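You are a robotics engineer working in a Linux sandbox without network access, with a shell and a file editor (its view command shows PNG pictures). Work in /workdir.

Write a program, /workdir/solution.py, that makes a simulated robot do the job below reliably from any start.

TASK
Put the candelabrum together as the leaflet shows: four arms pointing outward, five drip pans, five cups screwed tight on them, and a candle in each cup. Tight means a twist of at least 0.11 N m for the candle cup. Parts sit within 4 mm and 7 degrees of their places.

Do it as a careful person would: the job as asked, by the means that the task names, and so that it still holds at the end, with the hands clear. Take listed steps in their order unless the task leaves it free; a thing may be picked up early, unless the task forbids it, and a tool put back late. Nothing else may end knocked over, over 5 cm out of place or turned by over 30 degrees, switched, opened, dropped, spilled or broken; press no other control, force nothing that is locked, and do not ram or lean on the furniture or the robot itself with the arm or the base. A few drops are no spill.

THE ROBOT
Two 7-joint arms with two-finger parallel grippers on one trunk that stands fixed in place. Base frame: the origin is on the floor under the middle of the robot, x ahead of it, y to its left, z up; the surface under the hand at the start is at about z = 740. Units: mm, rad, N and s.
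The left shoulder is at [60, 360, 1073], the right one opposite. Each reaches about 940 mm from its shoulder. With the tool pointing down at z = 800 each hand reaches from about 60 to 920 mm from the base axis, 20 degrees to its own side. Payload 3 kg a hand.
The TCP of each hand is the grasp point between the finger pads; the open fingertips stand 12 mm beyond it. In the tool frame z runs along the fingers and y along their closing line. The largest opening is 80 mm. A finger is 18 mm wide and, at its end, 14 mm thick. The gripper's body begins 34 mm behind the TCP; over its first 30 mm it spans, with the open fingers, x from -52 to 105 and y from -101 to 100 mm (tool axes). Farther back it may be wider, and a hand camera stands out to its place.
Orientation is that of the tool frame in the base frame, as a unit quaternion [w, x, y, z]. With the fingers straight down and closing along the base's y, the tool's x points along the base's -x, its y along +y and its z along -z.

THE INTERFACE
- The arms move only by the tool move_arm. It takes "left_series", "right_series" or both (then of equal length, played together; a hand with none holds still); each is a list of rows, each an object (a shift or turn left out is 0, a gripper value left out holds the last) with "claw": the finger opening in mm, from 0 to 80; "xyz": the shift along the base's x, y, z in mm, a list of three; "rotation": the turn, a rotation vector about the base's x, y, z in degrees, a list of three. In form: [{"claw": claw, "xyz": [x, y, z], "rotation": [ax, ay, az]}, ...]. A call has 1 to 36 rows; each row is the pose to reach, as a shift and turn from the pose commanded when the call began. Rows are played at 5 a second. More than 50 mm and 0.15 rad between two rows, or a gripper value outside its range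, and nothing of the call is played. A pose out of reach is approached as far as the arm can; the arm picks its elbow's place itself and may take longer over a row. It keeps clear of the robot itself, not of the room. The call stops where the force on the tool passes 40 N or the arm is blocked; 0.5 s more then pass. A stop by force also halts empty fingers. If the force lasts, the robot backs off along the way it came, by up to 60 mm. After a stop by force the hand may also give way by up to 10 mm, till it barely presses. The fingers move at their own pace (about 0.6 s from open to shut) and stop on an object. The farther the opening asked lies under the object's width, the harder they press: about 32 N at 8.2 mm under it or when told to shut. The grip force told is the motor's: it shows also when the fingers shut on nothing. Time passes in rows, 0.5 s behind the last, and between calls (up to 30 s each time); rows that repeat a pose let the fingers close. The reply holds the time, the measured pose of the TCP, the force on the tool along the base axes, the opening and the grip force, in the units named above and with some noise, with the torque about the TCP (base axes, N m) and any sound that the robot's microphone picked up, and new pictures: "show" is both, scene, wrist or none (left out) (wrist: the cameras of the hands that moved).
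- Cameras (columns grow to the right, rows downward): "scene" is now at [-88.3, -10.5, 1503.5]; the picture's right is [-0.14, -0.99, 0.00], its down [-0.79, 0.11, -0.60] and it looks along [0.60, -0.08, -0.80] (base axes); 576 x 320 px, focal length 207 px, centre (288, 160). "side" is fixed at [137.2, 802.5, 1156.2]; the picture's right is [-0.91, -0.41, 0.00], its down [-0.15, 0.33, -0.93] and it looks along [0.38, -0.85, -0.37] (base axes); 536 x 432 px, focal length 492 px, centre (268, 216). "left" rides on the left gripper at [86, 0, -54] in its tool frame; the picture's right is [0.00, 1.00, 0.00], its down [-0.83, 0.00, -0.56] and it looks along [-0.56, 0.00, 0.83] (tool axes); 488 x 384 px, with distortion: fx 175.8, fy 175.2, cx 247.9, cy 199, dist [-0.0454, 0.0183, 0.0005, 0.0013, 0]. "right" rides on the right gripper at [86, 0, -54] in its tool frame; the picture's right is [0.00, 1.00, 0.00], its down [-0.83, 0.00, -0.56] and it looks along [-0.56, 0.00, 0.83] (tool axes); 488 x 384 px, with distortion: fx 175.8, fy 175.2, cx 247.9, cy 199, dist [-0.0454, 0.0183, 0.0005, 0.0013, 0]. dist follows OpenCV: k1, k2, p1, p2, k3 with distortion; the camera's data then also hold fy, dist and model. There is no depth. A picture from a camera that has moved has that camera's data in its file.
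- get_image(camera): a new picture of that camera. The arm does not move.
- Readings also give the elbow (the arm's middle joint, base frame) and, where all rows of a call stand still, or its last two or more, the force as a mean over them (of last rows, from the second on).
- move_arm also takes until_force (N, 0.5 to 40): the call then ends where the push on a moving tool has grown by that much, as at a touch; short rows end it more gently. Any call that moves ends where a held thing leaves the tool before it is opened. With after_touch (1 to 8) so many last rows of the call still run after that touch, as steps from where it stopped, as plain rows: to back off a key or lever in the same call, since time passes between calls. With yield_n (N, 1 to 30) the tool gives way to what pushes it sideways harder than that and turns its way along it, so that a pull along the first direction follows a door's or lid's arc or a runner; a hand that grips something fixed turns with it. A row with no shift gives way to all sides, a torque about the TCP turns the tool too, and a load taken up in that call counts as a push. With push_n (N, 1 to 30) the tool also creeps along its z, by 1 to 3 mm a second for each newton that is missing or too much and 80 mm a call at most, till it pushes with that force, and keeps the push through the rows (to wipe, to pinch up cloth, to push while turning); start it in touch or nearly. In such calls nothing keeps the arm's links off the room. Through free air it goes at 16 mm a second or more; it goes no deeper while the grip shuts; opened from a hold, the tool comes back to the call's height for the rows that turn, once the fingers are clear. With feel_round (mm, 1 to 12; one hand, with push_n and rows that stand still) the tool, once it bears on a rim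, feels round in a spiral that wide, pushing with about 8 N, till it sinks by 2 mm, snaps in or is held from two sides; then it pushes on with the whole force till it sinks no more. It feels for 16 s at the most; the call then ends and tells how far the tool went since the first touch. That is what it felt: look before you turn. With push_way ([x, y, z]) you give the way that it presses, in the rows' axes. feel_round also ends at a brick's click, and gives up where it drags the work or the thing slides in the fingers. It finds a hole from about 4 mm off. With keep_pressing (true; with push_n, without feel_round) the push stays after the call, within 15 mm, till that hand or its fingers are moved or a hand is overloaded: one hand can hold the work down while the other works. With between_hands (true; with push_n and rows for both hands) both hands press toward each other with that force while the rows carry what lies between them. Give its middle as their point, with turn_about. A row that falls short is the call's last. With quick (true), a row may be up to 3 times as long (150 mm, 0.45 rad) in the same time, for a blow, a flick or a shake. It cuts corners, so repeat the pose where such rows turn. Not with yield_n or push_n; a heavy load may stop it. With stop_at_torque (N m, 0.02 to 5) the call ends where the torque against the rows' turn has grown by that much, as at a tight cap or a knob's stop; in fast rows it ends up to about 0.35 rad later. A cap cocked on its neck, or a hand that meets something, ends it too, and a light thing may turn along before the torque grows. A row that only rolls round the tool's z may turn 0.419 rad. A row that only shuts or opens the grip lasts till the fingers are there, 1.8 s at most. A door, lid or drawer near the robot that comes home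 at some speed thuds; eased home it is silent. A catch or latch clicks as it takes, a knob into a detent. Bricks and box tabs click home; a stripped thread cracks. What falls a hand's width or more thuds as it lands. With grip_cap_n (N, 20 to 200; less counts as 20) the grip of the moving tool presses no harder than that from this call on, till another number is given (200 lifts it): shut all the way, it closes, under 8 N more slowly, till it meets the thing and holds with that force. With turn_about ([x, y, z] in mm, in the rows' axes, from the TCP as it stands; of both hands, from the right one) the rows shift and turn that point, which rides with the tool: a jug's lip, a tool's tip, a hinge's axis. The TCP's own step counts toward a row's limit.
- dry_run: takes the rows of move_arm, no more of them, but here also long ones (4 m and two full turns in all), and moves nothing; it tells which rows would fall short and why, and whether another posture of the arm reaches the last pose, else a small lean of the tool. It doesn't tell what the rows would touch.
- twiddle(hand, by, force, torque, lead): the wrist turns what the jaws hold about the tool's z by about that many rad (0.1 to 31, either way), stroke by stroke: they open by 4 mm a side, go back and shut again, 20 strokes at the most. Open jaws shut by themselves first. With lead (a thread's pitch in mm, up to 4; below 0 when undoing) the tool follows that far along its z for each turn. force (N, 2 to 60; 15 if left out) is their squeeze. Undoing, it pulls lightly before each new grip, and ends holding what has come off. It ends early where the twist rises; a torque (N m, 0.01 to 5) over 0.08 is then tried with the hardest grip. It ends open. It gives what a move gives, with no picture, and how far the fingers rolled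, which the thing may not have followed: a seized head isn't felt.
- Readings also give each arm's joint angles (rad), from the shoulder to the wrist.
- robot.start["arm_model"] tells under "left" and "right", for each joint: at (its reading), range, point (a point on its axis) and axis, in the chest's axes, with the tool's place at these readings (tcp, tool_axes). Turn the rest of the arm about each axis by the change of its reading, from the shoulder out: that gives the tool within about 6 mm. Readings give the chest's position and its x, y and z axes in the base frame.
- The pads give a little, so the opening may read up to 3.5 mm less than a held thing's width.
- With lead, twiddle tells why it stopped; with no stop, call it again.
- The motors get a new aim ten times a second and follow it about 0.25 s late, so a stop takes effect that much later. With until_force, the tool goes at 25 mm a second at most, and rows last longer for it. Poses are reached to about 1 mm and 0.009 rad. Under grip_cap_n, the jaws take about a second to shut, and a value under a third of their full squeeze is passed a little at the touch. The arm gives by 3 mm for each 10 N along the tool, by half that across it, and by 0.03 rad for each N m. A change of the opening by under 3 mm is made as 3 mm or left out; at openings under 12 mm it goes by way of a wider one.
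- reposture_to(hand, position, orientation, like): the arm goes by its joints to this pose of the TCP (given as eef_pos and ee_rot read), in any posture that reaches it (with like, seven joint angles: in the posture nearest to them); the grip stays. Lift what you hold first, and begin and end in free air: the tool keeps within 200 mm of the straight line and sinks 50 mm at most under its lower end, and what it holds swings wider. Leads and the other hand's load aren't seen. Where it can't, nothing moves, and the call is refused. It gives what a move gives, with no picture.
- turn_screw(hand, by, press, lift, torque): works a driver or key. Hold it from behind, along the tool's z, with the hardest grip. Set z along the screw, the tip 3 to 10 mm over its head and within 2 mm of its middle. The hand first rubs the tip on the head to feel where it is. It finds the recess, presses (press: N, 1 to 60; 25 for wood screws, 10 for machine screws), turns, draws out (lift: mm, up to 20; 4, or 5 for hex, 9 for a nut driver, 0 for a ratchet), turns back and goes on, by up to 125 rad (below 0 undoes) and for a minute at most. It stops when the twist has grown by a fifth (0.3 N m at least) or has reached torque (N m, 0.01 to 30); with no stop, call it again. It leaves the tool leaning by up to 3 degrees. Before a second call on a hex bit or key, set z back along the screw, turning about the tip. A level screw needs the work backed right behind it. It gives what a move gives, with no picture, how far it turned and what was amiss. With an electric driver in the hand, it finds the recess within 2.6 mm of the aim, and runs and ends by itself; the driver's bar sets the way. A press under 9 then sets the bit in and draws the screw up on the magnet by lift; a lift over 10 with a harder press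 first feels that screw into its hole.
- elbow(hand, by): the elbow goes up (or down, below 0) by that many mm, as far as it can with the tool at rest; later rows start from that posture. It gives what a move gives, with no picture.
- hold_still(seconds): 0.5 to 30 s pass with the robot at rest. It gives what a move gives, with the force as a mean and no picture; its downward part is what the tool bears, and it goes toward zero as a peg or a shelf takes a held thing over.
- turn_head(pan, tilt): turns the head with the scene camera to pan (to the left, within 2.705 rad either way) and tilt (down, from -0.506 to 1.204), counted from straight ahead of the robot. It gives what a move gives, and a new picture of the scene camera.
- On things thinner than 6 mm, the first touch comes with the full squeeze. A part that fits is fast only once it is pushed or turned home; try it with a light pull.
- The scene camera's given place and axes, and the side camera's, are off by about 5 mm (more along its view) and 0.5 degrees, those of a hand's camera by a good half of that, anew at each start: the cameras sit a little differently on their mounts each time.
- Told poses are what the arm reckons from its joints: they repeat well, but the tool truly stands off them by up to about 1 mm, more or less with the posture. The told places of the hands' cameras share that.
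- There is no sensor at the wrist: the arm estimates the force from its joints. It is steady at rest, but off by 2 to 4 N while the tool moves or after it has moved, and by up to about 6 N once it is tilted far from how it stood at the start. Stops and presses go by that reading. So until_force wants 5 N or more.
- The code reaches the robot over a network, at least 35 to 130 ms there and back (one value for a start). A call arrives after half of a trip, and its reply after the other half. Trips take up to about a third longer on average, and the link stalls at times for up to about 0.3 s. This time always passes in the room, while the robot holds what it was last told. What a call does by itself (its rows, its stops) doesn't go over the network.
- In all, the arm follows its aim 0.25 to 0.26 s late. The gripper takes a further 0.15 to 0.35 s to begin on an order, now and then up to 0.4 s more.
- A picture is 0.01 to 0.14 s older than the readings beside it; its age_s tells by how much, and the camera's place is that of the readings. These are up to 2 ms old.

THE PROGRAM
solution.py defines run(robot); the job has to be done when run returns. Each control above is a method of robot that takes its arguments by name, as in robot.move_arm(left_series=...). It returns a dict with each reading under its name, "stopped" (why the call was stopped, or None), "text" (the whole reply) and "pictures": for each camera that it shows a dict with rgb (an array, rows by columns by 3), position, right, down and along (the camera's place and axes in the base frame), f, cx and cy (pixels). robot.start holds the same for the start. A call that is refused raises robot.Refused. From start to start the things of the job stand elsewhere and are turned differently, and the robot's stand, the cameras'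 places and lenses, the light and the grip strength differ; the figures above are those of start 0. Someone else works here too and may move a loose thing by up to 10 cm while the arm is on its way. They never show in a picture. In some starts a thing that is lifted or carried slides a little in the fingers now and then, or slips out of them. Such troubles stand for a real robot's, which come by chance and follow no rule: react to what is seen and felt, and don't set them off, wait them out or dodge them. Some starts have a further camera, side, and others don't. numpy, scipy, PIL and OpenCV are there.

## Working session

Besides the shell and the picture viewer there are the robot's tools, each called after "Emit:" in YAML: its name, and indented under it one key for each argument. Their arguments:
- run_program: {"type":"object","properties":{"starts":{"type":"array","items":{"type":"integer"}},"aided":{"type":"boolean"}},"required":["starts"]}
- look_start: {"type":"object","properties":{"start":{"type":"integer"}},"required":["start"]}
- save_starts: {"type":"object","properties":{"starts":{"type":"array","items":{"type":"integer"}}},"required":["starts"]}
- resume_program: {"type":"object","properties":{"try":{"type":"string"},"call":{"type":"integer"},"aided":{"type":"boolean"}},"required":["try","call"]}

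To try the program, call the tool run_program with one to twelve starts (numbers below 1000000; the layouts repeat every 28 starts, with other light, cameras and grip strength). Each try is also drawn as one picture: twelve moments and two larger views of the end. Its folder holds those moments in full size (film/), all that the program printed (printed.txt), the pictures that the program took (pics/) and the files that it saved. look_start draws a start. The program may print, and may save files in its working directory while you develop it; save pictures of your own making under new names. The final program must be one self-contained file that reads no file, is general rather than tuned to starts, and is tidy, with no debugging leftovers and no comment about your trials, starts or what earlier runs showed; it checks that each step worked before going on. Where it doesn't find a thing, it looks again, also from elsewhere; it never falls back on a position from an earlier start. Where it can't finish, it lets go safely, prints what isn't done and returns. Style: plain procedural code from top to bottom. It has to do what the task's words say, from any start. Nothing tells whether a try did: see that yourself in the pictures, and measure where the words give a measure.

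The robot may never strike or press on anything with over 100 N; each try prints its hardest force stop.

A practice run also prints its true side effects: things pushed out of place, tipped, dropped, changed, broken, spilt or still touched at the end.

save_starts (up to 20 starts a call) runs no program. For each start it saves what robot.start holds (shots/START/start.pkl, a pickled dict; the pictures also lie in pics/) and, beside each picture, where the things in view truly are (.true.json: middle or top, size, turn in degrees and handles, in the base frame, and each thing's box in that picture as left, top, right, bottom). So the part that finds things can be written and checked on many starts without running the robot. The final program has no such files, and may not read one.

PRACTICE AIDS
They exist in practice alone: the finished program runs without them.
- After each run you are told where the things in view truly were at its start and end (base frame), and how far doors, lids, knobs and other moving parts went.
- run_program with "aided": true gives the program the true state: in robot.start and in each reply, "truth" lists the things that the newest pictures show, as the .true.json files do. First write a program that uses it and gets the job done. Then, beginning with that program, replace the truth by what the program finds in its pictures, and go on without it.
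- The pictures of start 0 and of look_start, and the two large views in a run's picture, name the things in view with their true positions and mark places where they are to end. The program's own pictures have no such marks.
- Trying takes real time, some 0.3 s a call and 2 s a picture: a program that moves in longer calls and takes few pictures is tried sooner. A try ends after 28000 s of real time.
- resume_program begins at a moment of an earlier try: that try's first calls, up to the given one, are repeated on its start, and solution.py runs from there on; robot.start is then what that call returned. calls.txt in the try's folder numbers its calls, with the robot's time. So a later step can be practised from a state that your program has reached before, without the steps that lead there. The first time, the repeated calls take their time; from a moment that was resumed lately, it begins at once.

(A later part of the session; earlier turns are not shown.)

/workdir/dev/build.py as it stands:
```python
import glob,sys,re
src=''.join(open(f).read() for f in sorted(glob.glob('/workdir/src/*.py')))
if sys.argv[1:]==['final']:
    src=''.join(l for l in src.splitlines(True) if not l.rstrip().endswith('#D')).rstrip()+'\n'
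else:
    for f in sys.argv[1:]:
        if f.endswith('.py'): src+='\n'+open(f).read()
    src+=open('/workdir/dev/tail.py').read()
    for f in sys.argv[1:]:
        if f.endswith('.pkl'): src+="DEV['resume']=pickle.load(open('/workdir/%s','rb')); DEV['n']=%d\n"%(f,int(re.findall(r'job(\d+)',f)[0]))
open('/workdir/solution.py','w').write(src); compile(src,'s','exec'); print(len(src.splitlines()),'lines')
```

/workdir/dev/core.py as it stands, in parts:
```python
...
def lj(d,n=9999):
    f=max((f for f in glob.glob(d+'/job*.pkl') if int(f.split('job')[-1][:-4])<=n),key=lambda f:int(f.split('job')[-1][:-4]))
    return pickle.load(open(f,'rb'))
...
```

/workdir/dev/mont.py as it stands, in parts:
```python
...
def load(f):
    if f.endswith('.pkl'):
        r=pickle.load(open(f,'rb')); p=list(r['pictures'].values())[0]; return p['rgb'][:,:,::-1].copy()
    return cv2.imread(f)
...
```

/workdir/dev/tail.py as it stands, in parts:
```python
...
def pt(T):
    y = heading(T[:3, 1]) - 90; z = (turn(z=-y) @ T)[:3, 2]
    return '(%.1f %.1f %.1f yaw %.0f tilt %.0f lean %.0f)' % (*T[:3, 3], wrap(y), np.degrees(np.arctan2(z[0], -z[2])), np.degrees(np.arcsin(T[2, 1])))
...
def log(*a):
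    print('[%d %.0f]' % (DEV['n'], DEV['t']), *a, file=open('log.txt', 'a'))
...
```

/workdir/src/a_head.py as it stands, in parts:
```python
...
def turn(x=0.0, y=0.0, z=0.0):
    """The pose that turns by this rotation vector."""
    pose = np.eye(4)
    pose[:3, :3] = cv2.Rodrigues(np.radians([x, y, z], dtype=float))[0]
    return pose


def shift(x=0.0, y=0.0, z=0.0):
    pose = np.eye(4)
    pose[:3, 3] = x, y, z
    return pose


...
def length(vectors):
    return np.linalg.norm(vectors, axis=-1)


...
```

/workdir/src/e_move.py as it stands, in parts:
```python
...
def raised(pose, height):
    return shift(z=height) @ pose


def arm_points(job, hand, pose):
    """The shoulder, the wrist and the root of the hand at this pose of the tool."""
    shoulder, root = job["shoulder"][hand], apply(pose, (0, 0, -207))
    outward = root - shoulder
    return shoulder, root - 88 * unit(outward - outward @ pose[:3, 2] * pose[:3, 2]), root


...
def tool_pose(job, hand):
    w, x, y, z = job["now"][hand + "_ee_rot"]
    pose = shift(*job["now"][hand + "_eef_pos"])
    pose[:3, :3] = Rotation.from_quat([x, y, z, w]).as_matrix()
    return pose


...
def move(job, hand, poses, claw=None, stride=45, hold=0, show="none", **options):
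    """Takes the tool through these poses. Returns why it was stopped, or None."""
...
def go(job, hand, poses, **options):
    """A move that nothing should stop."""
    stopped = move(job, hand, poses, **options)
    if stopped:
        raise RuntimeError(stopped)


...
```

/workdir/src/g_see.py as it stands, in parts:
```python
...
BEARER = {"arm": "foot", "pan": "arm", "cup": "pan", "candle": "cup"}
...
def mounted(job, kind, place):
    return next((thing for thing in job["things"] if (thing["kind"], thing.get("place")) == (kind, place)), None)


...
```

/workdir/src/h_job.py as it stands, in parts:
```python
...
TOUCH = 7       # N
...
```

```bash
cd /workdir && cat runs/005_start0/printed.txt | cut -c1-200 | grep -v "err \[" | head -48; grep -n "until_force" runs/005_start0/solution.py
```

```text
gripped arm t=9.5 l [595.    6.7 774. ] yaw -15.7 F [-0.4, 1.4, 2.5] T [-0.16, -0.23, 0.04] gap 13.9 gf 32.0 stop None
 t=11.1 l [594.5   5.8 814.3] yaw -16.3 F [-1.4, 1.2, -1.2] T [-0.2, -0.21, 0.04] gap 13.9 gf 32.0 stop None
   TRUTH candelabrum arm [446.0, -52.0, 853.0] 135.0 1 [830.0, 876.0]
{'until_force': 7} t=21.2 l [478.9 -85.2 856.1] yaw -45.2 F [1.7, -0.3, -1.6] T [-0.03, -0.01, 0.03] gap 13.9 gf 32.1 stop stopped in row 7 (left hand): the force on the tool changed by as much as was
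   | left joints allow a turn about the tool's z of: [4.363, -2.793] | stopped in row 7 (left hand): the force on the tool changed by as much as was asked; the commanded pose now lies on the row's lin
   TRUTH candelabrum arm [446.0, -52.0, 845.0] 135.0 1 [822.0, 868.0]
{'push_n': 10, 'feel_round': 4, 'push_way': [0, 0, -1]} t=24.7 l [480.3 -86.1 835.9] yaw -45.1 F [1.9, 1.4, 1.2] T [-0.1, 0.2, 0.01] gap 13.9 gf 32.2 stop stopped in row 3 (left hand): it sank and bea
   | left joints allow a turn about the tool's z of: [4.363, -2.793] | the left tool went since the first touch: [1.2, -1.0, -20.1] | stopped in row 3 (left hand): it sank and bears again, or is held 
   TRUTH candelabrum arm [448.0, -53.0, 825.0] 135.0 0 [802.0, 848.0]
   TRUTH candelabrum arm [447.0, -53.0, 824.0] 135.0 1 [800.0, 848.0]
gripped pan t=39.0 l [513.4 296.2 755.3] yaw -19.8 F [0.1, 0.5, 0.8] T [0.02, -0.08, 0.09] gap 49.2 gf 32.2 stop None
 t=40.4 l [512.9 296.2 795.2] yaw -20.1 F [-0.8, -0.7, 0.5] T [0.13, -0.13, -0.16] gap 49.2 gf 32.4 stop None
   TRUTH drip pan [417.0, -22.0, 861.0] 46.0 0 [855.0, 867.0]
{'until_force': 7} t=52.5 l [418.1 -22.6 849.8] yaw -45.0 F [-1.1, 0.1, 5.7] T [0.01, -0.17, -0.03] gap 49.2 gf 31.8 stop None
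   | left joints allow a turn about the tool's z of: [4.363, -2.094]
   TRUTH drip pan [418.0, -22.0, 840.0] 46.0 0 [834.0, 846.0]
{'push_n': 8, 'feel_round': 4, 'push_way': [0, 0, -1]} t=69.5 l [418.9 -19.8 847.2] yaw -45.0 F [-1.1, 0.7, 8.2] T [-0.07, -0.07, 0.1] gap 49.2 gf 32.3 stop None
   | left joints allow a turn about the tool's z of: [4.363, -2.094] | the left tool went since the first touch: [1.1, 2.9, -2.1]
   TRUTH drip pan [419.0, -19.0, 839.0] 47.0 2 [832.0, 846.0]
   TRUTH drip pan [419.0, -20.0, 840.0] 48.0 1 [834.0, 847.0]
gripped cup t=85.5 r [ 614.9 -355.9  766.6] yaw -0.0 F [-2.0, -1.7, -0.9] T [0.29, -0.18, -0.15] gap 28.7 gf 31.3 stop None
 t=86.9 r [ 614.5 -356.   805.7] yaw -0.0 F [-0.3, -1.8, -2.0] T [0.34, 0.13, -0.21] gap 28.7 gf 31.8 stop None
   TRUTH candle cup [419.0, -21.0, 874.0] 87.0 0 [858.0, 891.0]
{'until_force': 7} t=99.1 r [418.4 -19.9 865.9] yaw -29.8 F [-1.1, -1.1, -0.3] T [0.18, -0.06, 0.14] gap 28.7 gf 32.2 stop stopped in row 11 (right hand): the force on the tool changed by as much as w
   | right joints allow a turn about the tool's z of: [0.698, -5.585] | stopped in row 11 (right hand): the force on the tool changed by as much as was asked; the commanded pose now lies on the row's 
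   TRUTH candle cup [419.0, -20.0, 856.0] 87.0 1 [839.0, 872.0]
{'push_n': 8, 'feel_round': 4, 'push_way': [0, 0, -1]} t=116.3 r [416.9 -18.6 863.6] yaw -32.5 F [2.1, -6.8, 6.1] T [0.24, -0.07, -0.23] gap 28.4 gf 31.7 stop None
   | right joints allow a turn about the tool's z of: [0.698, -5.76] | the right tool went since the first touch: [-1.4, 1.4, -2.1]
   TRUTH candle cup [418.0, -19.0, 854.0] 83.0 3 [836.0, 871.0]
twiddle t=180.0 r [417.2 -19.7 864.8] yaw -52.6 F [-0.5, -2.3, -0.2] T [0.43, 0.02, -0.11] gap 44.6 gf 0.1 stop None
   | fingers rolled: 16.057 | strokes: 6
   TRUTH candle cup [418.0, -20.0, 853.0] -122.0 1 [836.0, 870.0]
[0.606, 0.206, 0.148, 2.426, -0.091, 0.51, 1.749]
twiddle t=205.4 r [417.5 -19.3 864.7] yaw 36.0 F [0.5, -1.9, -0.7] T [0.28, -0.03, -0.09] gap 42.6 gf 0.0 stop the twist at the wrist rose to the torque asked for
   | fingers rolled: 2.356 | strokes: 3 | stopped: the twist at the wrist rose to the torque asked for
   TRUTH candle cup [418.0, -20.0, 853.0] 87.0 1 [836.0, 869.0]
[0.403, 0.218, 0.342, 2.426, -0.168, 0.508, 0.257]
twiddle t=219.1 r [418.4 -19.6 866.6] yaw 9.5 F [-0.5, -2.0, -1.5] T [0.39, 0.07, -0.18] gap 44.9 gf 0.1 stop the twist at the wrist rose to the torque asked for
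   | fingers rolled: 0.384 | strokes: 2 | stopped: the twist at the wrist rose to the torque asked for
   TRUTH candle cup [418.0, -20.0, 853.0] 87.0 1 [836.0, 869.0]
[0.469, 0.208, 0.279, 2.424, -0.141, 0.511, 0.7]
   TRUTH candelabrum arm [447.0, -52.0, 824.0] 133.0 1 [800.0, 848.0]
   TRUTH drip pan [418.0, -20.0, 840.0] 47.0 1 [834.0, 847.0]
   TRUTH candle cup [418.0, -20.0, 853.0] 87.0 1 [836.0, 869.0]
gripped candle t=231.8 r [ 541.7 -465.8  814.4] yaw 90.2 F [-0.4, -2.3, 0.0] T [0.3, 0.0, -0.11] gap 20.1 gf 32.2 stop None
 t=233.4 r [ 542.2 -465.7  854.9] yaw 89.8 F [-0.6, -1.4, -1.7] T [0.28, -0.04, -0.21] gap 20.1 gf 32.2 stop None
   TRUTH short candle [419.0, -19.0, 926.0] 151.0 0 [881.0, 971.0]
   TRUTH candle cup [418.0, -20.0, 853.0] 87.0 1 [836.0, 869.0]
57:    rel(h,[[0,0,-z] for z in np.arange(2,above+6,2)],until_force=7); truth(name,p)
```

```bash
cd /workdir && cat > dev/a.py <<'EOF'
exec(open('/workdir/dev/core.py').read())
job=lj('runs/013_start2',40)
for n in (29,35,36,37):
    r=pickle.load(open(f'runs/013_start2/v{n:03d}.pkl','rb'))
    T=tool_pose({'now':r},'right'); s,w,root=arm_points(job,'right',T)
    print(n,r['right_joint angles'],pt(T),length(w-s),r['right_elbow'],[l for l in r['text'].split('\n') if 'short' in l or 'allow' in l or 'reach' in l])
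s=pickle.load(open('shots/0/start.pkl','rb'))
print({k:np.array(v) for k,v in s['arm_model']['right'].items()})
EOF
python3 dev/a.py; cut -c1-200 runs/013_start2/log.txt | grep "^\[" | grep -v "goal\|dry\|no plan" | sed -n '/^\[18[5-9]/,$p'; grep found runs/013_start2/log.txt | tail -4
```

```text
29 [0.129, 1.223, 0.449, 0.909, -0.475, 0.881, 0.002] (830.4 -63.4 814.7 yaw 30 tilt 12 lean 0) 700.5313768809924 [374.9, -283.0, 1110.1] ["right joints allow a turn about the tool's z of: [2.269, -3.665]"]
35 [0.281, 1.243, 0.248, 0.51, -0.173, 1.477, 0.714] (796.9 -74.7 902.3 yaw -18 tilt -6 lean 0) 719.0717736552157 [366.9, -250.9, 1099.0] ['right hand out of reach, approached as far as the arm can: row 10 (row 10: the arm is stretched; short by 4.0 mm and 0.052 rad)', "right joints allow a turn about the tool's z of: [1.396, -4.363]"]
36 [0.302, 1.204, 0.182, 0.529, -0.136, 1.566, 0.222] (781.4 -83.2 914.5 yaw 10 tilt -9 lean 0) 719.4561129648165 [365.0, -248.9, 1111.0] ['right hand out of reach, approached as far as the arm can: row 6 (row 6: the arm is stretched; short by 3.0 mm and 0.122 rad)', "right joints allow a turn about the tool's z of: [1.92, -3.84]"]
[185 595] released (568.2 -22.1 916.0 yaw -13 tilt 0 lean 0) F [1.8, 0.3, -0.8] T [-0.01, 0.26, -0.14] gap 41.0 gf 0.0 None None [645.0, -100.0, 880.0] -21.0 0 [864.0, 896.0]
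[188 600] down (567.4 -22.2 865.4 yaw 79 tilt 0 lean 0) F [0.8, -0.6, 1.0] T [0.12, 0.05, -0.15] gap 41.0 gf 0.0 None None [645.0, -100.0, 880.0] -21.0 0 [864.0, 896.0]
[190 620] tw (567.4 -22.4 866.8 yaw -27 tilt 0 lean 0) F [1.6, 0.9, -0.8] T [-0.17, 0.23, -0.26] gap 43.7 gf 0.0 4.992 3 [645.0, -100.0, 880.0] -21.0 0 [864.0, 896.0]
[192 649] tw (568.2 -22.0 867.3 yaw 47 tilt 0 lean 0) F [1.1, -1.1, -0.9] T [0.0, 0.09, -0.22] gap 42.6 gf 0.1 4.992 3 [645.0, -100.0, 880.0] -21.0 0 [864.0, 896.0]
[193 676]    STOP twiddle the twist at the wrist rose to the torque asked for
[194 676] tw (567.9 -22.1 868.3 yaw 66 tilt 0 lean -0) F [1.4, -0.4, -0.4] T [0.0, 0.25, -0.22] gap 42.6 gf 0.0 2.688 4 [645.0, -100.0, 880.0] -21.0 0 [864.0, 896.0]
[194 676] time_s: 675.6
[196 677] grip (567.8 -21.7 868.4 yaw 66 tilt 0 lean -0) F [0.8, -0.3, -0.3] T [0.02, 0.27, -0.3] gap 27.4 gf 40.1 None None [645.0, -100.0, 880.0] -21.0 0 [864.0, 896.0]
[198 678] pull (567.8 -22.0 869.6 yaw 66 tilt 0 lean -0) F [1.5, -0.3, -2.4] T [-0.01, 0.03, -0.27] gap 27.4 gf 39.9 None None [645.0, -100.0, 880.0] -21.0 0 [864.0, 896.0]
[200 679] back (568.1 -21.4 868.8 yaw 66 tilt 0 lean -1) F [-1.3, -0.4, 1.4] T [-0.16, -0.05, -0.41] gap 27.4 gf 39.9 None None [645.0, -100.0, 880.0] -21.0 0 [864.0, 896.0]
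[202 697] tw 0.30 (570.5 -20.7 870.6 yaw -51 tilt -0 lean 0) F [2.2, 0.3, 0.7] T [-0.15, 0.15, -0.18] gap 43.3 gf 0.0 2.007 3 [645.0, -100.0, 880.0] -21.0 0 [864.0, 896.0]
[204 723] tw 0.45 (569.3 -22.0 871.1 yaw -44 tilt -0 lean 0) F [1.9, 0.4, -0.1] T [-0.07, 0.23, -0.06] gap 44.5 gf 0.0 2.007 3 [645.0, -100.0, 880.0] -21.0 0 [864.0, 896.0]
[206 747] tw 0.60 (570.5 -23.1 871.5 yaw -37 tilt -0 lean 0) F [1.1, -0.1, 0.1] T [0.12, 0.21, -0.16] gap 42.9 gf 0.0 2.007 3 [645.0, -100.0, 880.0] -21.0 0 [864.0, 896.0]
[208 763] tw 1.00 (569.7 -24.5 872.3 yaw -91 tilt -0 lean 0) F [1.8, 0.2, 0.5] T [0.0, 0.18, -0.08] gap 43.3 gf 0.1 2.007 2 [645.0, -100.0, 880.0] -21.0 0 [864.0, 896.0]
[211 765] PLAN candle(771.6 -476.2 744.3 yaw 0.0 sl 0.0) m0.62 c0.84 right (771.6 -476.2 816.3 yaw 30 tilt 0 lean 0) -> 1 (567.9 -22.1 925.4 yaw 82 tilt 0 lean 0) cost 1.7
[212 770]    refresh candle(772.4 -476.1 745.7 yaw 0.0 sl 0.0) m0.84 c0.92 by [0.8  0.15 1.4 ]  ERR [0.4 0.9 0.7]
[212 770]    refresh candle(719.2 -481.5 746.2 yaw 0.0 sl 0.0) m0.76 c0.85 by [ 0.51 -0.16  0.57]  ERR [0.2 0.5 1.2]
[212 770]    refresh candle(666.3 -486.7 746.2 yaw 0.0 sl 0.0) m0.74 c0.68 by [ 0.24 -0.1   1.07]  ERR [0.3 0.3 1.2]
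[217 777]    held candle gap 20.1 met 0.75 by [ 0.2  -0.13 -0.81] [-0.13  0.13 -0.07] ERR [0.2 0.6 2. ]
[218 781]    held candle gap 20.1 met 0.69 by [-0.41  0.08 -0.01] [ 0.07 -0.67 -0.03] ERR [-0.4  0.5  1.1]
[218 781]    mounted cup (567.3 -22.8 839.1 yaw -88.2 sl 0.8) met 0.73 match 0.49 by [-0.88 -0.55 -0.36] 
[220 785]    lowered [-0.17  0.58 -0.58] [0.7, -0.1, 2.4] True
[224 790]    mounted candle (567.1 -22.7 853.8 yaw 51.4 sl 0.9) met 0.63 match 0.72 by [ 0.15 -0.47  1.36] ERR [-0.6 -0.6  2.8]
[226 790] PLAN candle(719.2 -481.5 746.2 yaw 0.0 sl 0.0) m0.76 c0.85 right (719.2 -481.5 818.2 yaw 30 tilt 0 lean 0) -> 4 (645.8 -99.5 951.3 yaw 75 tilt 0 lean 0) cost 1.7
[227 793]    refresh candle(719.0 -481.8 746.6 yaw 0.0 sl 0.0) m0.80 c0.88 by [-0.25 -0.31  0.33]  ERR [-0.   0.2  1.6]
[227 793]    refresh candle(613.5 -492.1 746.4 yaw 0.0 sl 0.0) m0.76 c0.69 by [ 0.32 -0.15  1.11]  ERR [ 0.5 -0.1  1.4]
[227 793]    refresh candle(666.4 -486.9 746.4 yaw 0.0 sl 0.0) m0.79 c0.83 by [ 0.09 -0.16  0.19]  ERR [0.4 0.1 1.4]
[232 800]    held candle gap 20.1 met 0.72 by [-0.64  0.05 -0.16] [-0.69  0.24 -0.05] ERR [ 0.3 -0.   2. ]
[233 804]    held candle gap 20.1 met 0.71 by [ 0.16  0.33 -0.2 ] [ 0.13 -0.64 -0.16] ERR [0.2 0.1 1.7]
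[233 804]    mounted cup (645.0 -100.1 866.5 yaw -35.4 sl 0.2) met 0.74 match 0.20 by [-0.92 -0.5   1.22] ERR [-0.  -0.1  2.5]
[235 808]    lowered [0.6  0.07 0.32] [2.0, 1.3, 0.7] True
[239 812]    mounted candle (644.7 -100.6 880.9 yaw 44.9 sl 0.2) met 0.78 match 0.86 by [-0.86 -0.52  0.05] ERR [-0.3  0.3  1.9]
[239 812] END cpu 35
[24 66]    found arm(595.7 196.6 741.3 yaw -107.6 sl 3.3) m0.33 c0.52
[49 138]    found cup(854.4 -53.3 739.1 yaw 0.0 sl 0.0) m0.59 c0.88
[107 249]    found cup(561.0 -260.9 755.5 yaw -152.7 sl 85.8) m0.47 c0.60
[165 538]    found cup(479.1 -184.8 740.7 yaw 0.0 sl 0.0) m0.73 c0.88Traceback (most recent call last):
  File "/workdir/dev/a.py", line 4, in <module>
    r=pickle.load(open(f'runs/013_start2/v{n:03d}.pkl','rb'))
                  ~~~~^^^^^^^^^^^^^^^^^^^^^^^^^^^^^^^^^^^^^^
FileNotFoundError: [Errno 2] No such file or directory: 'runs/013_start2/v037.pkl'
```

```bash
cd /workdir && cat > dev/x_short.py <<'EOF'
_open_places = open_places
def open_places(job, kind):
    P = _open_places(job, kind)
    if kind == 'arm': return P if len(P) == 4 else []
    P = [p for p in range(5) if not mounted(job, kind, p)]
    return [p for p in P if mounted(job, BEARER[kind], p) or (kind == 'pan' and p == 4)]
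def hemmed_in(job, thing): return False
EOF
cat > dev/x_thread.py <<'EOF'
_lower = lower
def lower(job, hand, goal, depth):
    if job['load']['thing']['kind'] != 'cup' or job['load']['place'] is None: return _lower(job, hand, goal, depth)
    go(job, hand, [raised(goal, depth + 14), raised(goal, depth + 4)], stride=15)
    trials = [(0.4, 0, 0), (2.5, 0, 0), (0.4, 0, 0), (1.0, 0, 0), (2.5, 0, 0), (1.0, 0, 0), (0.4, 1, 0), (0.4, -1, 0), (0.4, 0, 1), (0.4, 0, -1), (2.5, 0, 0), (1.0, 0, 0), (0.4, 2, 0), (0.4, 0, 2), (0.4, -2, 0), (0.4, 0, -2), (0.4, 0, 0)]
    for i, (stride, dx, dy) in enumerate(trials):
        g = shift(dx, dy) @ goal
        go(job, hand, [raised(g, depth + 3)], stride=15)
        st = move(job, hand, [raised(g, 3)], stride=2.5, until_force=TOUCH)
        st = st or move(job, hand, [raised(g, -7)], stride=stride, until_force=TOUCH)
        z = (tool_pose(job, hand) - goal)[:3, 3]; F = job['now'][hand + '_wrist_force']
        if i == len(trials) - 1:
            log('TRY', stride, dx, dy, z, F); break
        s1 = move(job, hand, [raised(g, 6)], stride=1.5, until_force=TOUCH); z1 = (tool_pose(job, hand) - goal)[2, 3]
        if s1:
            move(job, hand, [job['aim'][hand] @ turn(z=-40)], stride=30)
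            s2 = move(job, hand, [raised(job['aim'][hand], 6)], stride=1.5, until_force=TOUCH)
        log('TRY', stride, dx, dy, z, F, 'pull', bool(s1), '%.1f' % z1, s1 and bool(s2))
        go(job, hand, [raised(job['aim'][hand], 4)], stride=15)
    return z[2]
EOF
python3 dev/build.py dev/x_short.py dev/x_thread.py
```

```text
1294 lines
```

Emit:
run_program:
  starts: [3,4]
  aided: true

```text
start 3: the program ran to its end; ended at 702 s after 324 calls; force stops 0; side effects: none; picture: runs/014_start3/film.png
truly, at the start (base frame, mm): candelabrum arm middle [544.0, 322.0, 761.0], turned 139.0 degrees; candelabrum arm middle [430.0, -283.0, 761.0], turned -122.0 degrees; candelabrum arm middle [464.0, 262.0, 761.0], turned 90.0 degrees; candelabrum arm middle [355.0, -88.0, 761.0], turned 106.0 degrees; drip pan middle [608.0, 228.0, 746.0], turned -17.0 degrees; short candle middle [343.0, -475.0, 790.0], turned -86.0 degrees; drip pan middle [595.0, 89.0, 746.0], turned 9.0 degrees; short candle middle [396.0, -471.0, 790.0], turned -86.0 degrees; drip pan middle [445.0, 9.0, 746.0], turned 154.0 degrees; short candle middle [449.0, -468.0, 790.0], turned -86.0 degrees; drip pan middle [635.0, 18.0, 746.0], turned -87.0 degrees; short candle middle [502.0, -464.0, 790.0], turned -86.0 degrees; drip pan middle [619.0, -209.0, 746.0], turned 8.0 degrees; short candle middle [555.0, -461.0, 790.0], turned -86.0 degrees; candle cup middle [579.0, -281.0, 756.0], turned 117.0 degrees; candle cup middle [664.0, -273.0, 756.0], turned -171.0 degrees
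truly, at the end (base frame, mm): candelabrum arm middle [448.0, -53.0, 824.0], turned 135.0 degrees; candelabrum arm middle [430.0, -283.0, 761.0], turned -122.0 degrees; candelabrum arm middle [464.0, 262.0, 761.0], turned 90.0 degrees; candelabrum arm middle [355.0, -88.0, 761.0], turned 106.0 degrees; drip pan middle [419.0, -23.0, 840.0], turned -64.0 degrees; short candle middle [343.0, -475.0, 790.0], turned -86.0 degrees; drip pan middle [496.0, -100.0, 868.0], turned 31.0 degrees; short candle middle [396.0, -472.0, 790.0], turned -86.0 degrees; drip pan middle [445.0, 9.0, 746.0], turned 154.0 degrees; short candle middle [449.0, -468.0, 790.0], turned -86.0 degrees; drip pan middle [635.0, 18.0, 746.0], turned -87.0 degrees; short candle middle [417.0, -22.0, 896.0], turned -31.0 degrees; drip pan middle [619.0, -209.0, 746.0], turned 8.0 degrees; short candle middle [496.0, -101.0, 924.0], turned -41.0 degrees; candle cup middle [496.0, -100.0, 880.0], turned 15.0 degrees; candle cup middle [418.0, -23.0, 853.0], turned -161.0 degrees
{'arm': 0, 'pan': 0, 'cup': 0, 'candle': 0} 1

start 4: the program ran to its end; ended at 734 s after 279 calls; force stops 0; side effects: none; picture: runs/014_start4/film.png
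truly, at the start (base frame, mm): candelabrum arm middle [496.0, -312.0, 761.0], turned -101.0 degrees; candelabrum arm middle [435.0, -74.0, 761.0], turned -103.0 degrees; candelabrum arm middle [567.0, 300.0, 761.0], turned -3.0 degrees; candelabrum arm middle [353.0, 16.0, 761.0], turned -80.0 degrees; drip pan middle [423.0, 227.0, 746.0], turned -130.0 degrees; short candle middle [362.0, -552.0, 790.0], turned -80.0 degrees; drip pan middle [680.0, 273.0, 746.0], turned -175.0 degrees; short candle middle [414.0, -543.0, 790.0], turned -80.0 degrees; drip pan middle [541.0, 227.0, 746.0], turned -22.0 degrees; short candle middle [466.0, -533.0, 790.0], turned -80.0 degrees; drip pan middle [698.0, 106.0, 746.0], turned -142.0 degrees; short candle middle [518.0, -524.0, 790.0], turned -80.0 degrees; drip pan middle [608.0, 90.0, 746.0], turned -88.0 degrees; short candle middle [570.0, -514.0, 790.0], turned -80.0 degrees; candle cup middle [607.0, -51.0, 756.0], turned -126.0 degrees; candle cup middle [599.0, -276.0, 756.0], turned -37.0 degrees
truly, at the end (base frame, mm): candelabrum arm middle [496.0, -312.0, 761.0], turned -101.0 degrees; candelabrum arm middle [435.0, -74.0, 761.0], turned -103.0 degrees; candelabrum arm middle [496.0, -102.0, 824.0], turned 138.0 degrees; candelabrum arm middle [353.0, 16.0, 761.0], turned -80.0 degrees; drip pan middle [466.0, -74.0, 840.0], turned -3.0 degrees; short candle middle [362.0, -552.0, 790.0], turned -80.0 degrees; drip pan middle [640.0, 199.0, 746.0], turned -164.0 degrees; short candle middle [414.0, -543.0, 790.0], turned -80.0 degrees; drip pan middle [546.0, -147.0, 868.0], turned -136.0 degrees; short candle middle [466.0, -533.0, 790.0], turned -80.0 degrees; drip pan middle [698.0, 106.0, 746.0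], turned -142.0 degrees; short candle middle [518.0, -524.0, 790.0], turned -80.0 degrees; drip pan middle [608.0, 90.0, 746.0], turned -88.0 degrees; short candle middle [570.0, -514.0, 790.0], turned -80.0 degrees; candle cup middle [465.0, -73.0, 853.0], turned 132.0 degrees; candle cup middle [599.0, -276.0, 756.0], turned -37.0 degrees
{'arm': 0, 'pan': 0, 'cup': 1, 'candle': 1} 7
```

```bash
cd /workdir; for s in 3 4; do echo == $s; grep "TRY\|TROUBLE\|STOP\|twiddle\|PLAN\|SOUND\|TIGHT\|mounted cup" runs/014_start$s/log.txt | cut -c1-170; done
```

```text
== 3
[26 66] PLAN arm(579.4 291.5 739.8 yaw 139.4 sl 2.0) m0.61 c0.90 left (576.4 294.2 777.1 yaw -41 tilt 12 lean 0) -> 1 (478.2 -83.4 839.0 yaw -45 tilt 10 lean 0) cost 3.7
[41 104] PLAN pan(607.6 227.7 740.1 yaw 0.0 sl 0.0) m0.70 c0.79 left (609.2 226.8 755.6 yaw -30 tilt -12 lean 0) -> 1 (418.3 -24.5 849.8 yaw -75 tilt -12 lean 0) cost 1.7
[55 126] PLAN pan(595.1 89.1 740.3 yaw 0.0 sl 0.0) m0.74 c0.78 left (596.7 88.2 755.6 yaw -30 tilt -12 lean 0) -> 4 (497.0 -100.3 876.9 yaw -5 tilt -12 lean 0) cost 2.0
[70 151] PLAN cup(662.8 -273.0 739.4 yaw 0.0 sl 0.0) m0.76 c0.91 right (662.8 -273.0 765.4 yaw 30 tilt 0 lean 0) -> 4 (494.9 -100.3 889.9 yaw 95 tilt 0 lean 0) cost 2.9
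[71 154] TROUBLE the cup isn't where it was
[77 168] PLAN cup(578.2 -279.9 739.5 yaw 0.0 sl 0.0) m0.73 c0.98 right (578.2 -279.9 765.5 yaw 105 tilt 0 lean 0) -> 4 (494.9 -100.3 889.9 yaw 90 tilt 0 lean -0) cost 2.8
[91 193] TRY 0.4 0 0 [-0.39  0.08  1.45] [1.2, -0.2, 0.8] pull True 1.8 False
[98 204] TRY 2.5 0 0 [-0.39  0.18  1.45] [0.5, -0.8, 1.3] pull True 1.5 False
[105 217] TRY 0.4 0 0 [-0.39  0.28  1.75] [0.4, 0.3, 1.9] pull True 1.7 False
[109 224] TRY 1.0 0 0 [ 0.31 -0.22  8.15] [0.5, 1.0, -0.5] pull False 6.4 None
[116 232] TRY 2.5 0 0 [-0.19 -0.12  1.75] [0.0, 0.2, 2.3] pull True 1.8 False
[123 245] TRY 1.0 0 0 [-0.29 -0.02  1.55] [-0.4, 0.2, 2.4] pull True 1.6 False
[127 251] TRY 0.4 1 0 [ 1.11 -0.02  8.85] [-0.1, -0.3, 1.6] pull False 5.6 None
[134 261] TRY 0.4 -1 0 [-0.19 -0.52  2.05] [0.8, -0.2, 1.1] pull True 2.0 False
[138 268] TRY 0.4 0 1 [-0.49  0.48  7.95] [-0.9, 0.3, -0.4] pull False 6.0 None
[145 278] TRY 0.4 0 -1 [-0.19 -0.52  1.95] [-1.2, -0.7, 1.9] pull True 1.9 False
[152 290] TRY 2.5 0 0 [-0.09 -0.62  2.35] [-0.5, 0.4, 1.1] pull True 2.5 False
[159 302] TRY 1.0 0 0 [-0.19 -0.52  2.45] [1.0, -0.5, 1.9] pull True 2.6 False
[165 312] TRY 0.4 2 0 [ 2.11 -0.52  8.95] [0.4, -0.7, 0.9] pull True 8.9 False
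[171 322] TRY 0.4 0 2 [-0.39  1.58  8.95] [-1.4, -0.7, 2.5] pull True 9.0 False
[177 333] TRY 0.4 -2 0 [-1.79  0.28  8.85] [-0.2, 1.2, 1.1] pull True 8.7 False
[181 339] TRY 0.4 0 -2 [-0.39 -1.82  8.55] [-0.7, 1.3, 0.3] pull False 8.9 None
[185 343] TRY 0.4 0 0 [-0.09 -0.22  1.75] [-2.9, -0.2, 2.2]
[188 347]    mounted cup (494.8 -100.2 867.1 yaw -15.0 sl 0.1) met 0.84 match 0.84 by [ 0.42 -0.15 -1.68] ERR [-0.2 -0.1  0.1]
[188 347] TIGHTEN 4
[189 348]    mounted cup (494.6 -100.2 867.6 yaw -15.0 sl 0.2) met 0.82 match 0.89 by [-0.22 -0.07  0.56] ERR [-0.3 -0.2  0.6]
[192 415]    twiddle right 18.151 7 [-0.1   0.71 -2.93] 44.6
[193 438]    STOP twiddle the twist at the wrist rose to the torque asked for
[193 438]    twiddle right 0.75 2 [ 0.9  -0.49 -3.03] 44.5
[195 441]    mounted cup (494.8 -100.1 864.0 yaw -15.0 sl 0.0) met 0.80 match 0.84 by [ 0.16  0.18 -3.64] ERR [-0.2 -0.1 -0. ]
[197 441] PLAN cup(629.1 -325.0 739.4 yaw 0.0 sl 0.0) m0.80 c0.94 right (629.1 -325.0 765.4 yaw 75 tilt 0 lean 0) -> 1 (418.2 -22.5 862.4 yaw 90 tilt 0 lean 0) cost 3.1
[209 463] TRY 0.4 0 0 [-0.37  0.61  0.34] [-1.9, -0.1, 1.0] pull False 5.4 None
[214 469] TRY 2.5 0 0 [-0.47  0.61  0.74] [-1.9, -0.4, 0.6] pull False 4.8 None
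[218 473] TRY 0.4 0 0 [ 0.03 -0.09  5.44] [-0.8, -0.7, -1.1] pull False 5.9 None
[223 479] TRY 1.0 0 0 [-0.57  0.61  0.44] [-2.4, 1.3, 2.8] pull False 4.2 None
[227 483] TRY 2.5 0 0 [ 1.03 -0.29  6.64] [-0.6, -0.6, 3.2] pull False 5.1 None
[232 489] TRY 1.0 0 0 [-0.67  0.81  0.24] [-0.5, 1.4, 2.3] pull False 5.3 None
[237 496] TRY 0.4 1 0 [0.73 0.61 1.44] [-2.3, 2.3, 1.6] pull False 5.5 None
[242 505] TRY 0.4 -1 0 [-1.37 -0.29  0.64] [0.1, 1.8, 3.2] pull False 4.5 None
[247 512] TRY 0.4 0 1 [-0.37  1.41  0.34] [-1.6, 0.5, 1.9] pull False 5.3 None
[252 520] TRY 0.4 0 -1 [0.03 0.01 1.64] [-3.8, 2.5, 0.6] pull False 4.2 None
[257 525] TRY 2.5 0 0 [-0.77  0.21  0.64] [-1.2, 1.6, 1.3] pull False 5.1 None
[262 533] TRY 1.0 0 0 [-0.27  0.51  0.64] [-1.2, 1.9, 0.8] pull False 5.5 None
[267 540] TRY 0.4 2 0 [1.53 0.71 1.94] [-2.7, 2.4, 0.3] pull False 3.9 None
[271 544] TRY 0.4 0 2 [0.63 1.41 6.94] [-0.6, -0.6, 2.2] pull False 6.6 None
[275 548] TRY 0.4 -2 0 [-1.87  0.51  6.54] [-0.5, -0.8, 2.8] pull False 6.3 None
[280 555] TRY 0.4 0 -2 [-0.77 -0.59  0.84] [-3.0, 2.7, 1.5] pull False 6.0 None
[284 561] TRY 0.4 0 0 [-0.17  0.01  0.44] [-1.1, -0.3, -0.1]
[287 565]    mounted cup (417.3 -22.5 839.5 yaw 15.0 sl 0.9) met 0.80 match 0.92 by [-0.51  0.21  0.22] ERR [-0.7 -0.3 -0.5]
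[287 565] TIGHTEN 1
[288 566]    mounted cup (417.4 -22.8 839.5 yaw 15.0 sl 1.2) met 0.81 match 0.93 by [ 0.12 -0.29  0.  ] ERR [-0.6 -0.5 -0.5]
[291 632]    twiddle right 18.151 7 [ 0.25 -0.73 -0.72] 43.4
[292 654]    STOP twiddle the twist at the wrist rose to the torque asked for
[292 654]    twiddle right 0.384 2 [-0.05 -0.83 -1.22] 42.4
[294 656]    mounted cup (417.6 -23.4 836.9 yaw 15.1 sl 1.4) met 0.79 match 0.89 by [ 0.19 -0.58 -2.66] ERR [-0.6 -1.1 -0.1]
[296 656] PLAN candle(554.2 -459.7 743.8 yaw 0.0 sl 0.0) m0.72 c0.82 right (554.2 -459.7 815.8 yaw 30 tilt 0 lean 0) -> 4 (494.8 -100.1 950.0 yaw 75 tilt 0 lean 0) cost 1
[303 671]    mounted cup (494.8 -100.2 864.2 yaw -15.0 sl 0.1) met 0.81 match 0.00 by [ 0.04 -0.15  0.16] ERR [-1.2 -0.2  0.2]
[311 679] PLAN candle(501.4 -463.1 744.1 yaw 0.0 sl 0.0) m0.79 c0.90 right (501.4 -463.1 816.1 yaw 30 tilt 0 lean 0) -> 1 (417.4 -23.1 922.9 yaw 85 tilt 0 lean 0) cost 1.
[318 694]    mounted cup (417.0 -23.1 836.9 yaw 15.1 sl 1.0) met 0.80 match 0.80 by [-0.64  0.33  0.02] ERR [-1.2  0.2 -0.1]
== 4
[26 67] PLAN arm(521.3 300.9 741.4 yaw -2.8 sl 2.2) m0.54 c0.79 left (525.0 301.6 778.8 yaw 177 tilt 12 lean 0) -> 1 (528.6 -133.1 839.1 yaw -45 tilt 11 lean -2) cost 5.0
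[40 104] PLAN pan(680.2 272.0 738.9 yaw 0.0 sl 0.0) m0.53 c0.95 left (681.2 270.2 755.6 yaw -60 tilt -12 lean 0) -> 1 (469.7 -73.4 851.7 yaw -25 tilt -12 lean 0) cost 1.8
[47 118]    STOP move_arm stopped in row 5 (left hand): the held thing left the tool; the commanded pose is now the measured one
[47 118] TROUBLE stopped in row 5 (left hand): the held thing left the tool; the commanded pose is now the measured one
[53 132] PLAN pan(423.4 227.8 740.0 yaw 0.0 sl 0.0) m0.55 c0.72 left (424.3 226.2 755.6 yaw -60 tilt -12 lean 0) -> 1 (469.5 -73.3 850.6 yaw -25 tilt -12 lean 0) cost 1.8
[67 156] PLAN pan(541.1 227.1 740.3 yaw 0.0 sl 0.0) m0.70 c0.88 left (542.0 225.6 755.6 yaw -60 tilt -12 lean 0) -> 4 (543.0 -150.2 877.3 yaw -175 tilt -12 lean 0) cost 2
[81 179] PLAN cup(608.0 -51.7 739.2 yaw 0.0 sl 0.0) m0.73 c0.84 left (608.0 -51.7 765.2 yaw -120 tilt 0 lean 0) -> 1 (468.1 -73.0 862.9 yaw -45 tilt 0 lean 0) cost 3.0
[93 204] TRY 0.4 0 0 [-0.4   0.4  -2.68] [-0.6, -1.9, 1.8] pull False 5.8 None
[97 208] TRY 2.5 0 0 [ 0.7  -0.1   6.92] [-1.2, 0.0, 1.3] pull False 5.5 None
[102 218] TRY 0.4 0 0 [-0.7   0.3  -2.78] [-0.8, -1.3, 0.8] pull False 5.5 None
[106 222] TRY 1.0 0 0 [-0.1  -0.    6.42] [-0.5, -2.0, 0.8] pull False 6.4 None
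[110 226] TRY 2.5 0 0 [-0.1  -0.1   5.32] [-0.4, -2.7, -0.5] pull False 6.0 None
[114 230] TRY 1.0 0 0 [0.   0.2  5.32] [0.3, -1.3, -0.6] pull False 6.5 None
[118 234] TRY 0.4 1 0 [ 1.5  -0.    6.92] [0.9, -3.0, 1.8] pull False 6.6 None
[123 243] TRY 0.4 -1 0 [-1.3   0.1  -2.58] [-0.4, -0.8, 2.1] pull False 5.1 None
[128 253] TRY 0.4 0 1 [-0.1   0.7  -2.78] [-0.7, -1.5, 0.7] pull False 5.6 None
[132 257] TRY 0.4 0 -1 [-0.4  -0.3   6.32] [-1.2, -0.3, 0.5] pull False 6.5 None
[136 261] TRY 2.5 0 0 [ 0.   -0.    5.62] [-0.8, -2.2, 0.0] pull False 6.5 None
[140 265] TRY 1.0 0 0 [0.   0.5  5.22] [-0.1, -1.2, -1.5] pull False 5.9 None
[144 269] TRY 0.4 2 0 [ 2.8  -1.2   7.02] [-0.4, -1.7, 1.3] pull False 6.5 None
[148 273] TRY 0.4 0 2 [0.   2.6  7.22] [-0.6, -2.1, 1.3] pull False 7.0 None
[155 286] TRY 0.4 -2 0 [-1.6  -0.3  -2.88] [0.6, -2.4, 1.3] pull True 1.2 False
[159 293] TRY 0.4 0 -2 [-0.4  -2.2   6.92] [0.6, -2.0, 0.5] pull False 6.6 None
[162 296] TRY 0.4 0 0 [-0.4  -0.2   5.52] [-1.7, -1.4, -0.2]
[169 321] TRY 0.4 0 0 [ 0.08 -0.85  6.89] [-0.6, -1.4, 0.9] pull False 5.0 None
[174 328] TRY 2.5 0 0 [-0.02  0.45 -3.31] [-0.4, -2.4, 1.4] pull False 5.9 None
[179 338] TRY 0.4 0 0 [ 0.28 -0.15 -3.11] [-0.4, -1.2, 1.3] pull False 5.5 None
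[184 345] TRY 1.0 0 0 [ 0.08 -0.15 -3.31] [-0.2, -2.7, 1.6] pull False 5.4 None
[189 352] TRY 2.5 0 0 [ 0.38 -0.15 -2.91] [-1.2, -2.2, 1.6] pull False 5.6 None
[194 359] TRY 1.0 0 0 [ 0.18  0.35 -3.01] [-0.8, -2.3, 2.3] pull False 5.1 None
[199 370] TRY 0.4 1 0 [ 0.78  0.05 -3.01] [-1.1, -2.6, 1.9] pull False 5.3 None
[206 384] TRY 0.4 -1 0 [-0.42  0.35 -3.11] [0.2, -1.9, 2.2] pull True 4.7 False
[211 396] TRY 0.4 0 1 [ 0.18  0.85 -3.11] [-0.8, -2.6, 1.7] pull False 5.7 None
[215 400] TRY 0.4 0 -1 [ 0.08 -0.35  5.19] [0.4, -1.1, -0.8] pull False 6.7 None
[220 407] TRY 2.5 0 0 [-0.12 -0.25 -3.11] [-1.1, -1.5, 1.0] pull False 5.5 None
[225 415] TRY 1.0 0 0 [-0.22 -0.25 -3.71] [-1.0, 0.1, 6.6] pull False 5.7 None
[229 418] TRY 0.4 2 0 [ 2.38 -0.45  8.49] [-0.4, -1.9, 0.4] pull False 5.9 None
[236 432] TRY 0.4 0 2 [ 0.18  1.55 -3.21] [-0.5, -1.9, 3.2] pull True -2.4 False
[240 439] TRY 0.4 -2 0 [-2.52  0.25  8.69] [-0.5, -2.1, 1.1] pull False 8.0 None
[244 443] TRY 0.4 0 -2 [ 0.38 -1.65  8.59] [0.4, -2.1, 2.0] pull False 8.0 None
[248 451] TRY 0.4 0 0 [-0.02  0.35 -3.21] [-1.9, -2.0, 1.5]
[251 455]    mounted cup (464.2 -74.1 836.7 yaw 74.5 sl 1.0) met 0.59 match 0.00 by [-0.21 -0.19  0.4 ] ERR [0.  0.1 0.7]
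[251 455] TIGHTEN 1
[252 457]    mounted cup (464.4 -74.1 836.4 yaw 74.5 sl 1.2) met 0.74 match 0.87 by [ 0.14 -0.01 -0.36] ERR [0.2 0.2 0.4]
[255 526]    twiddle left 18.85 7 [0.6  0.04 0.82] 44.7
[256 589]    twiddle left 15.708 6 [ 0.1  -0.06  0.32] 44.3
[257 652]    twiddle left 15.708 6 [ 1.9   1.04 -0.18] 44.5
[258 715]    twiddle left 15.708 6 [ 2.2   2.14 -0.38] 44.5
[261 718] TROUBLE row 1 steps farther than a row can; nothing moved
[262 719] TIGHTEN 1
[263 721]    mounted cup (465.7 -73.9 836.4 yaw 74.5 sl 1.5) met 0.73 match 0.80 by [1.33 0.21 0.03] ERR [ 0.6 -0.5 -0.6]
[265 722] TROUBLE row 1 steps farther than a row can; nothing moved
[266 723] TIGHTEN 1
[267 724]    mounted cup (466.2 -73.6 835.9 yaw 74.5 sl 1.7) met 0.79 match 0.70 by [ 0.45  0.23 -0.55] ERR [ 0.9 -0.3 -1.1]
[269 726] TROUBLE row 1 steps farther than a row can; nothing moved
[270 727] TIGHTEN 1
[271 728]    mounted cup (465.7 -73.6 836.1 yaw 74.5 sl 1.6) met 0.71 match 0.61 by [-0.47 -0.    0.2 ] ERR [ 0.4 -0.3 -0.9]
[273 729] TROUBLE row 1 steps farther than a row can; nothing moved
[273 729] TIGHTEN 1
[274 730]    mounted cup (465.8 -74.0 836.7 yaw 74.5 sl 1.6) met 0.73 match 0.48 by [ 0.1  -0.33  0.64] ERR [ 0.4 -0.7 -0.3]
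[276 732] TROUBLE row 1 steps farther than a row can; nothing moved
[276 732] TIGHTEN 1
[277 733]    mounted cup (465.7 -74.0 837.0 yaw 74.5 sl 1.5) met 0.73 match 0.49 by [-0.05 -0.04  0.25] ERR [ 0.4 -0.8 -0. ]
[279 734] TROUBLE row 1 steps farther than a row can; nothing moved
```

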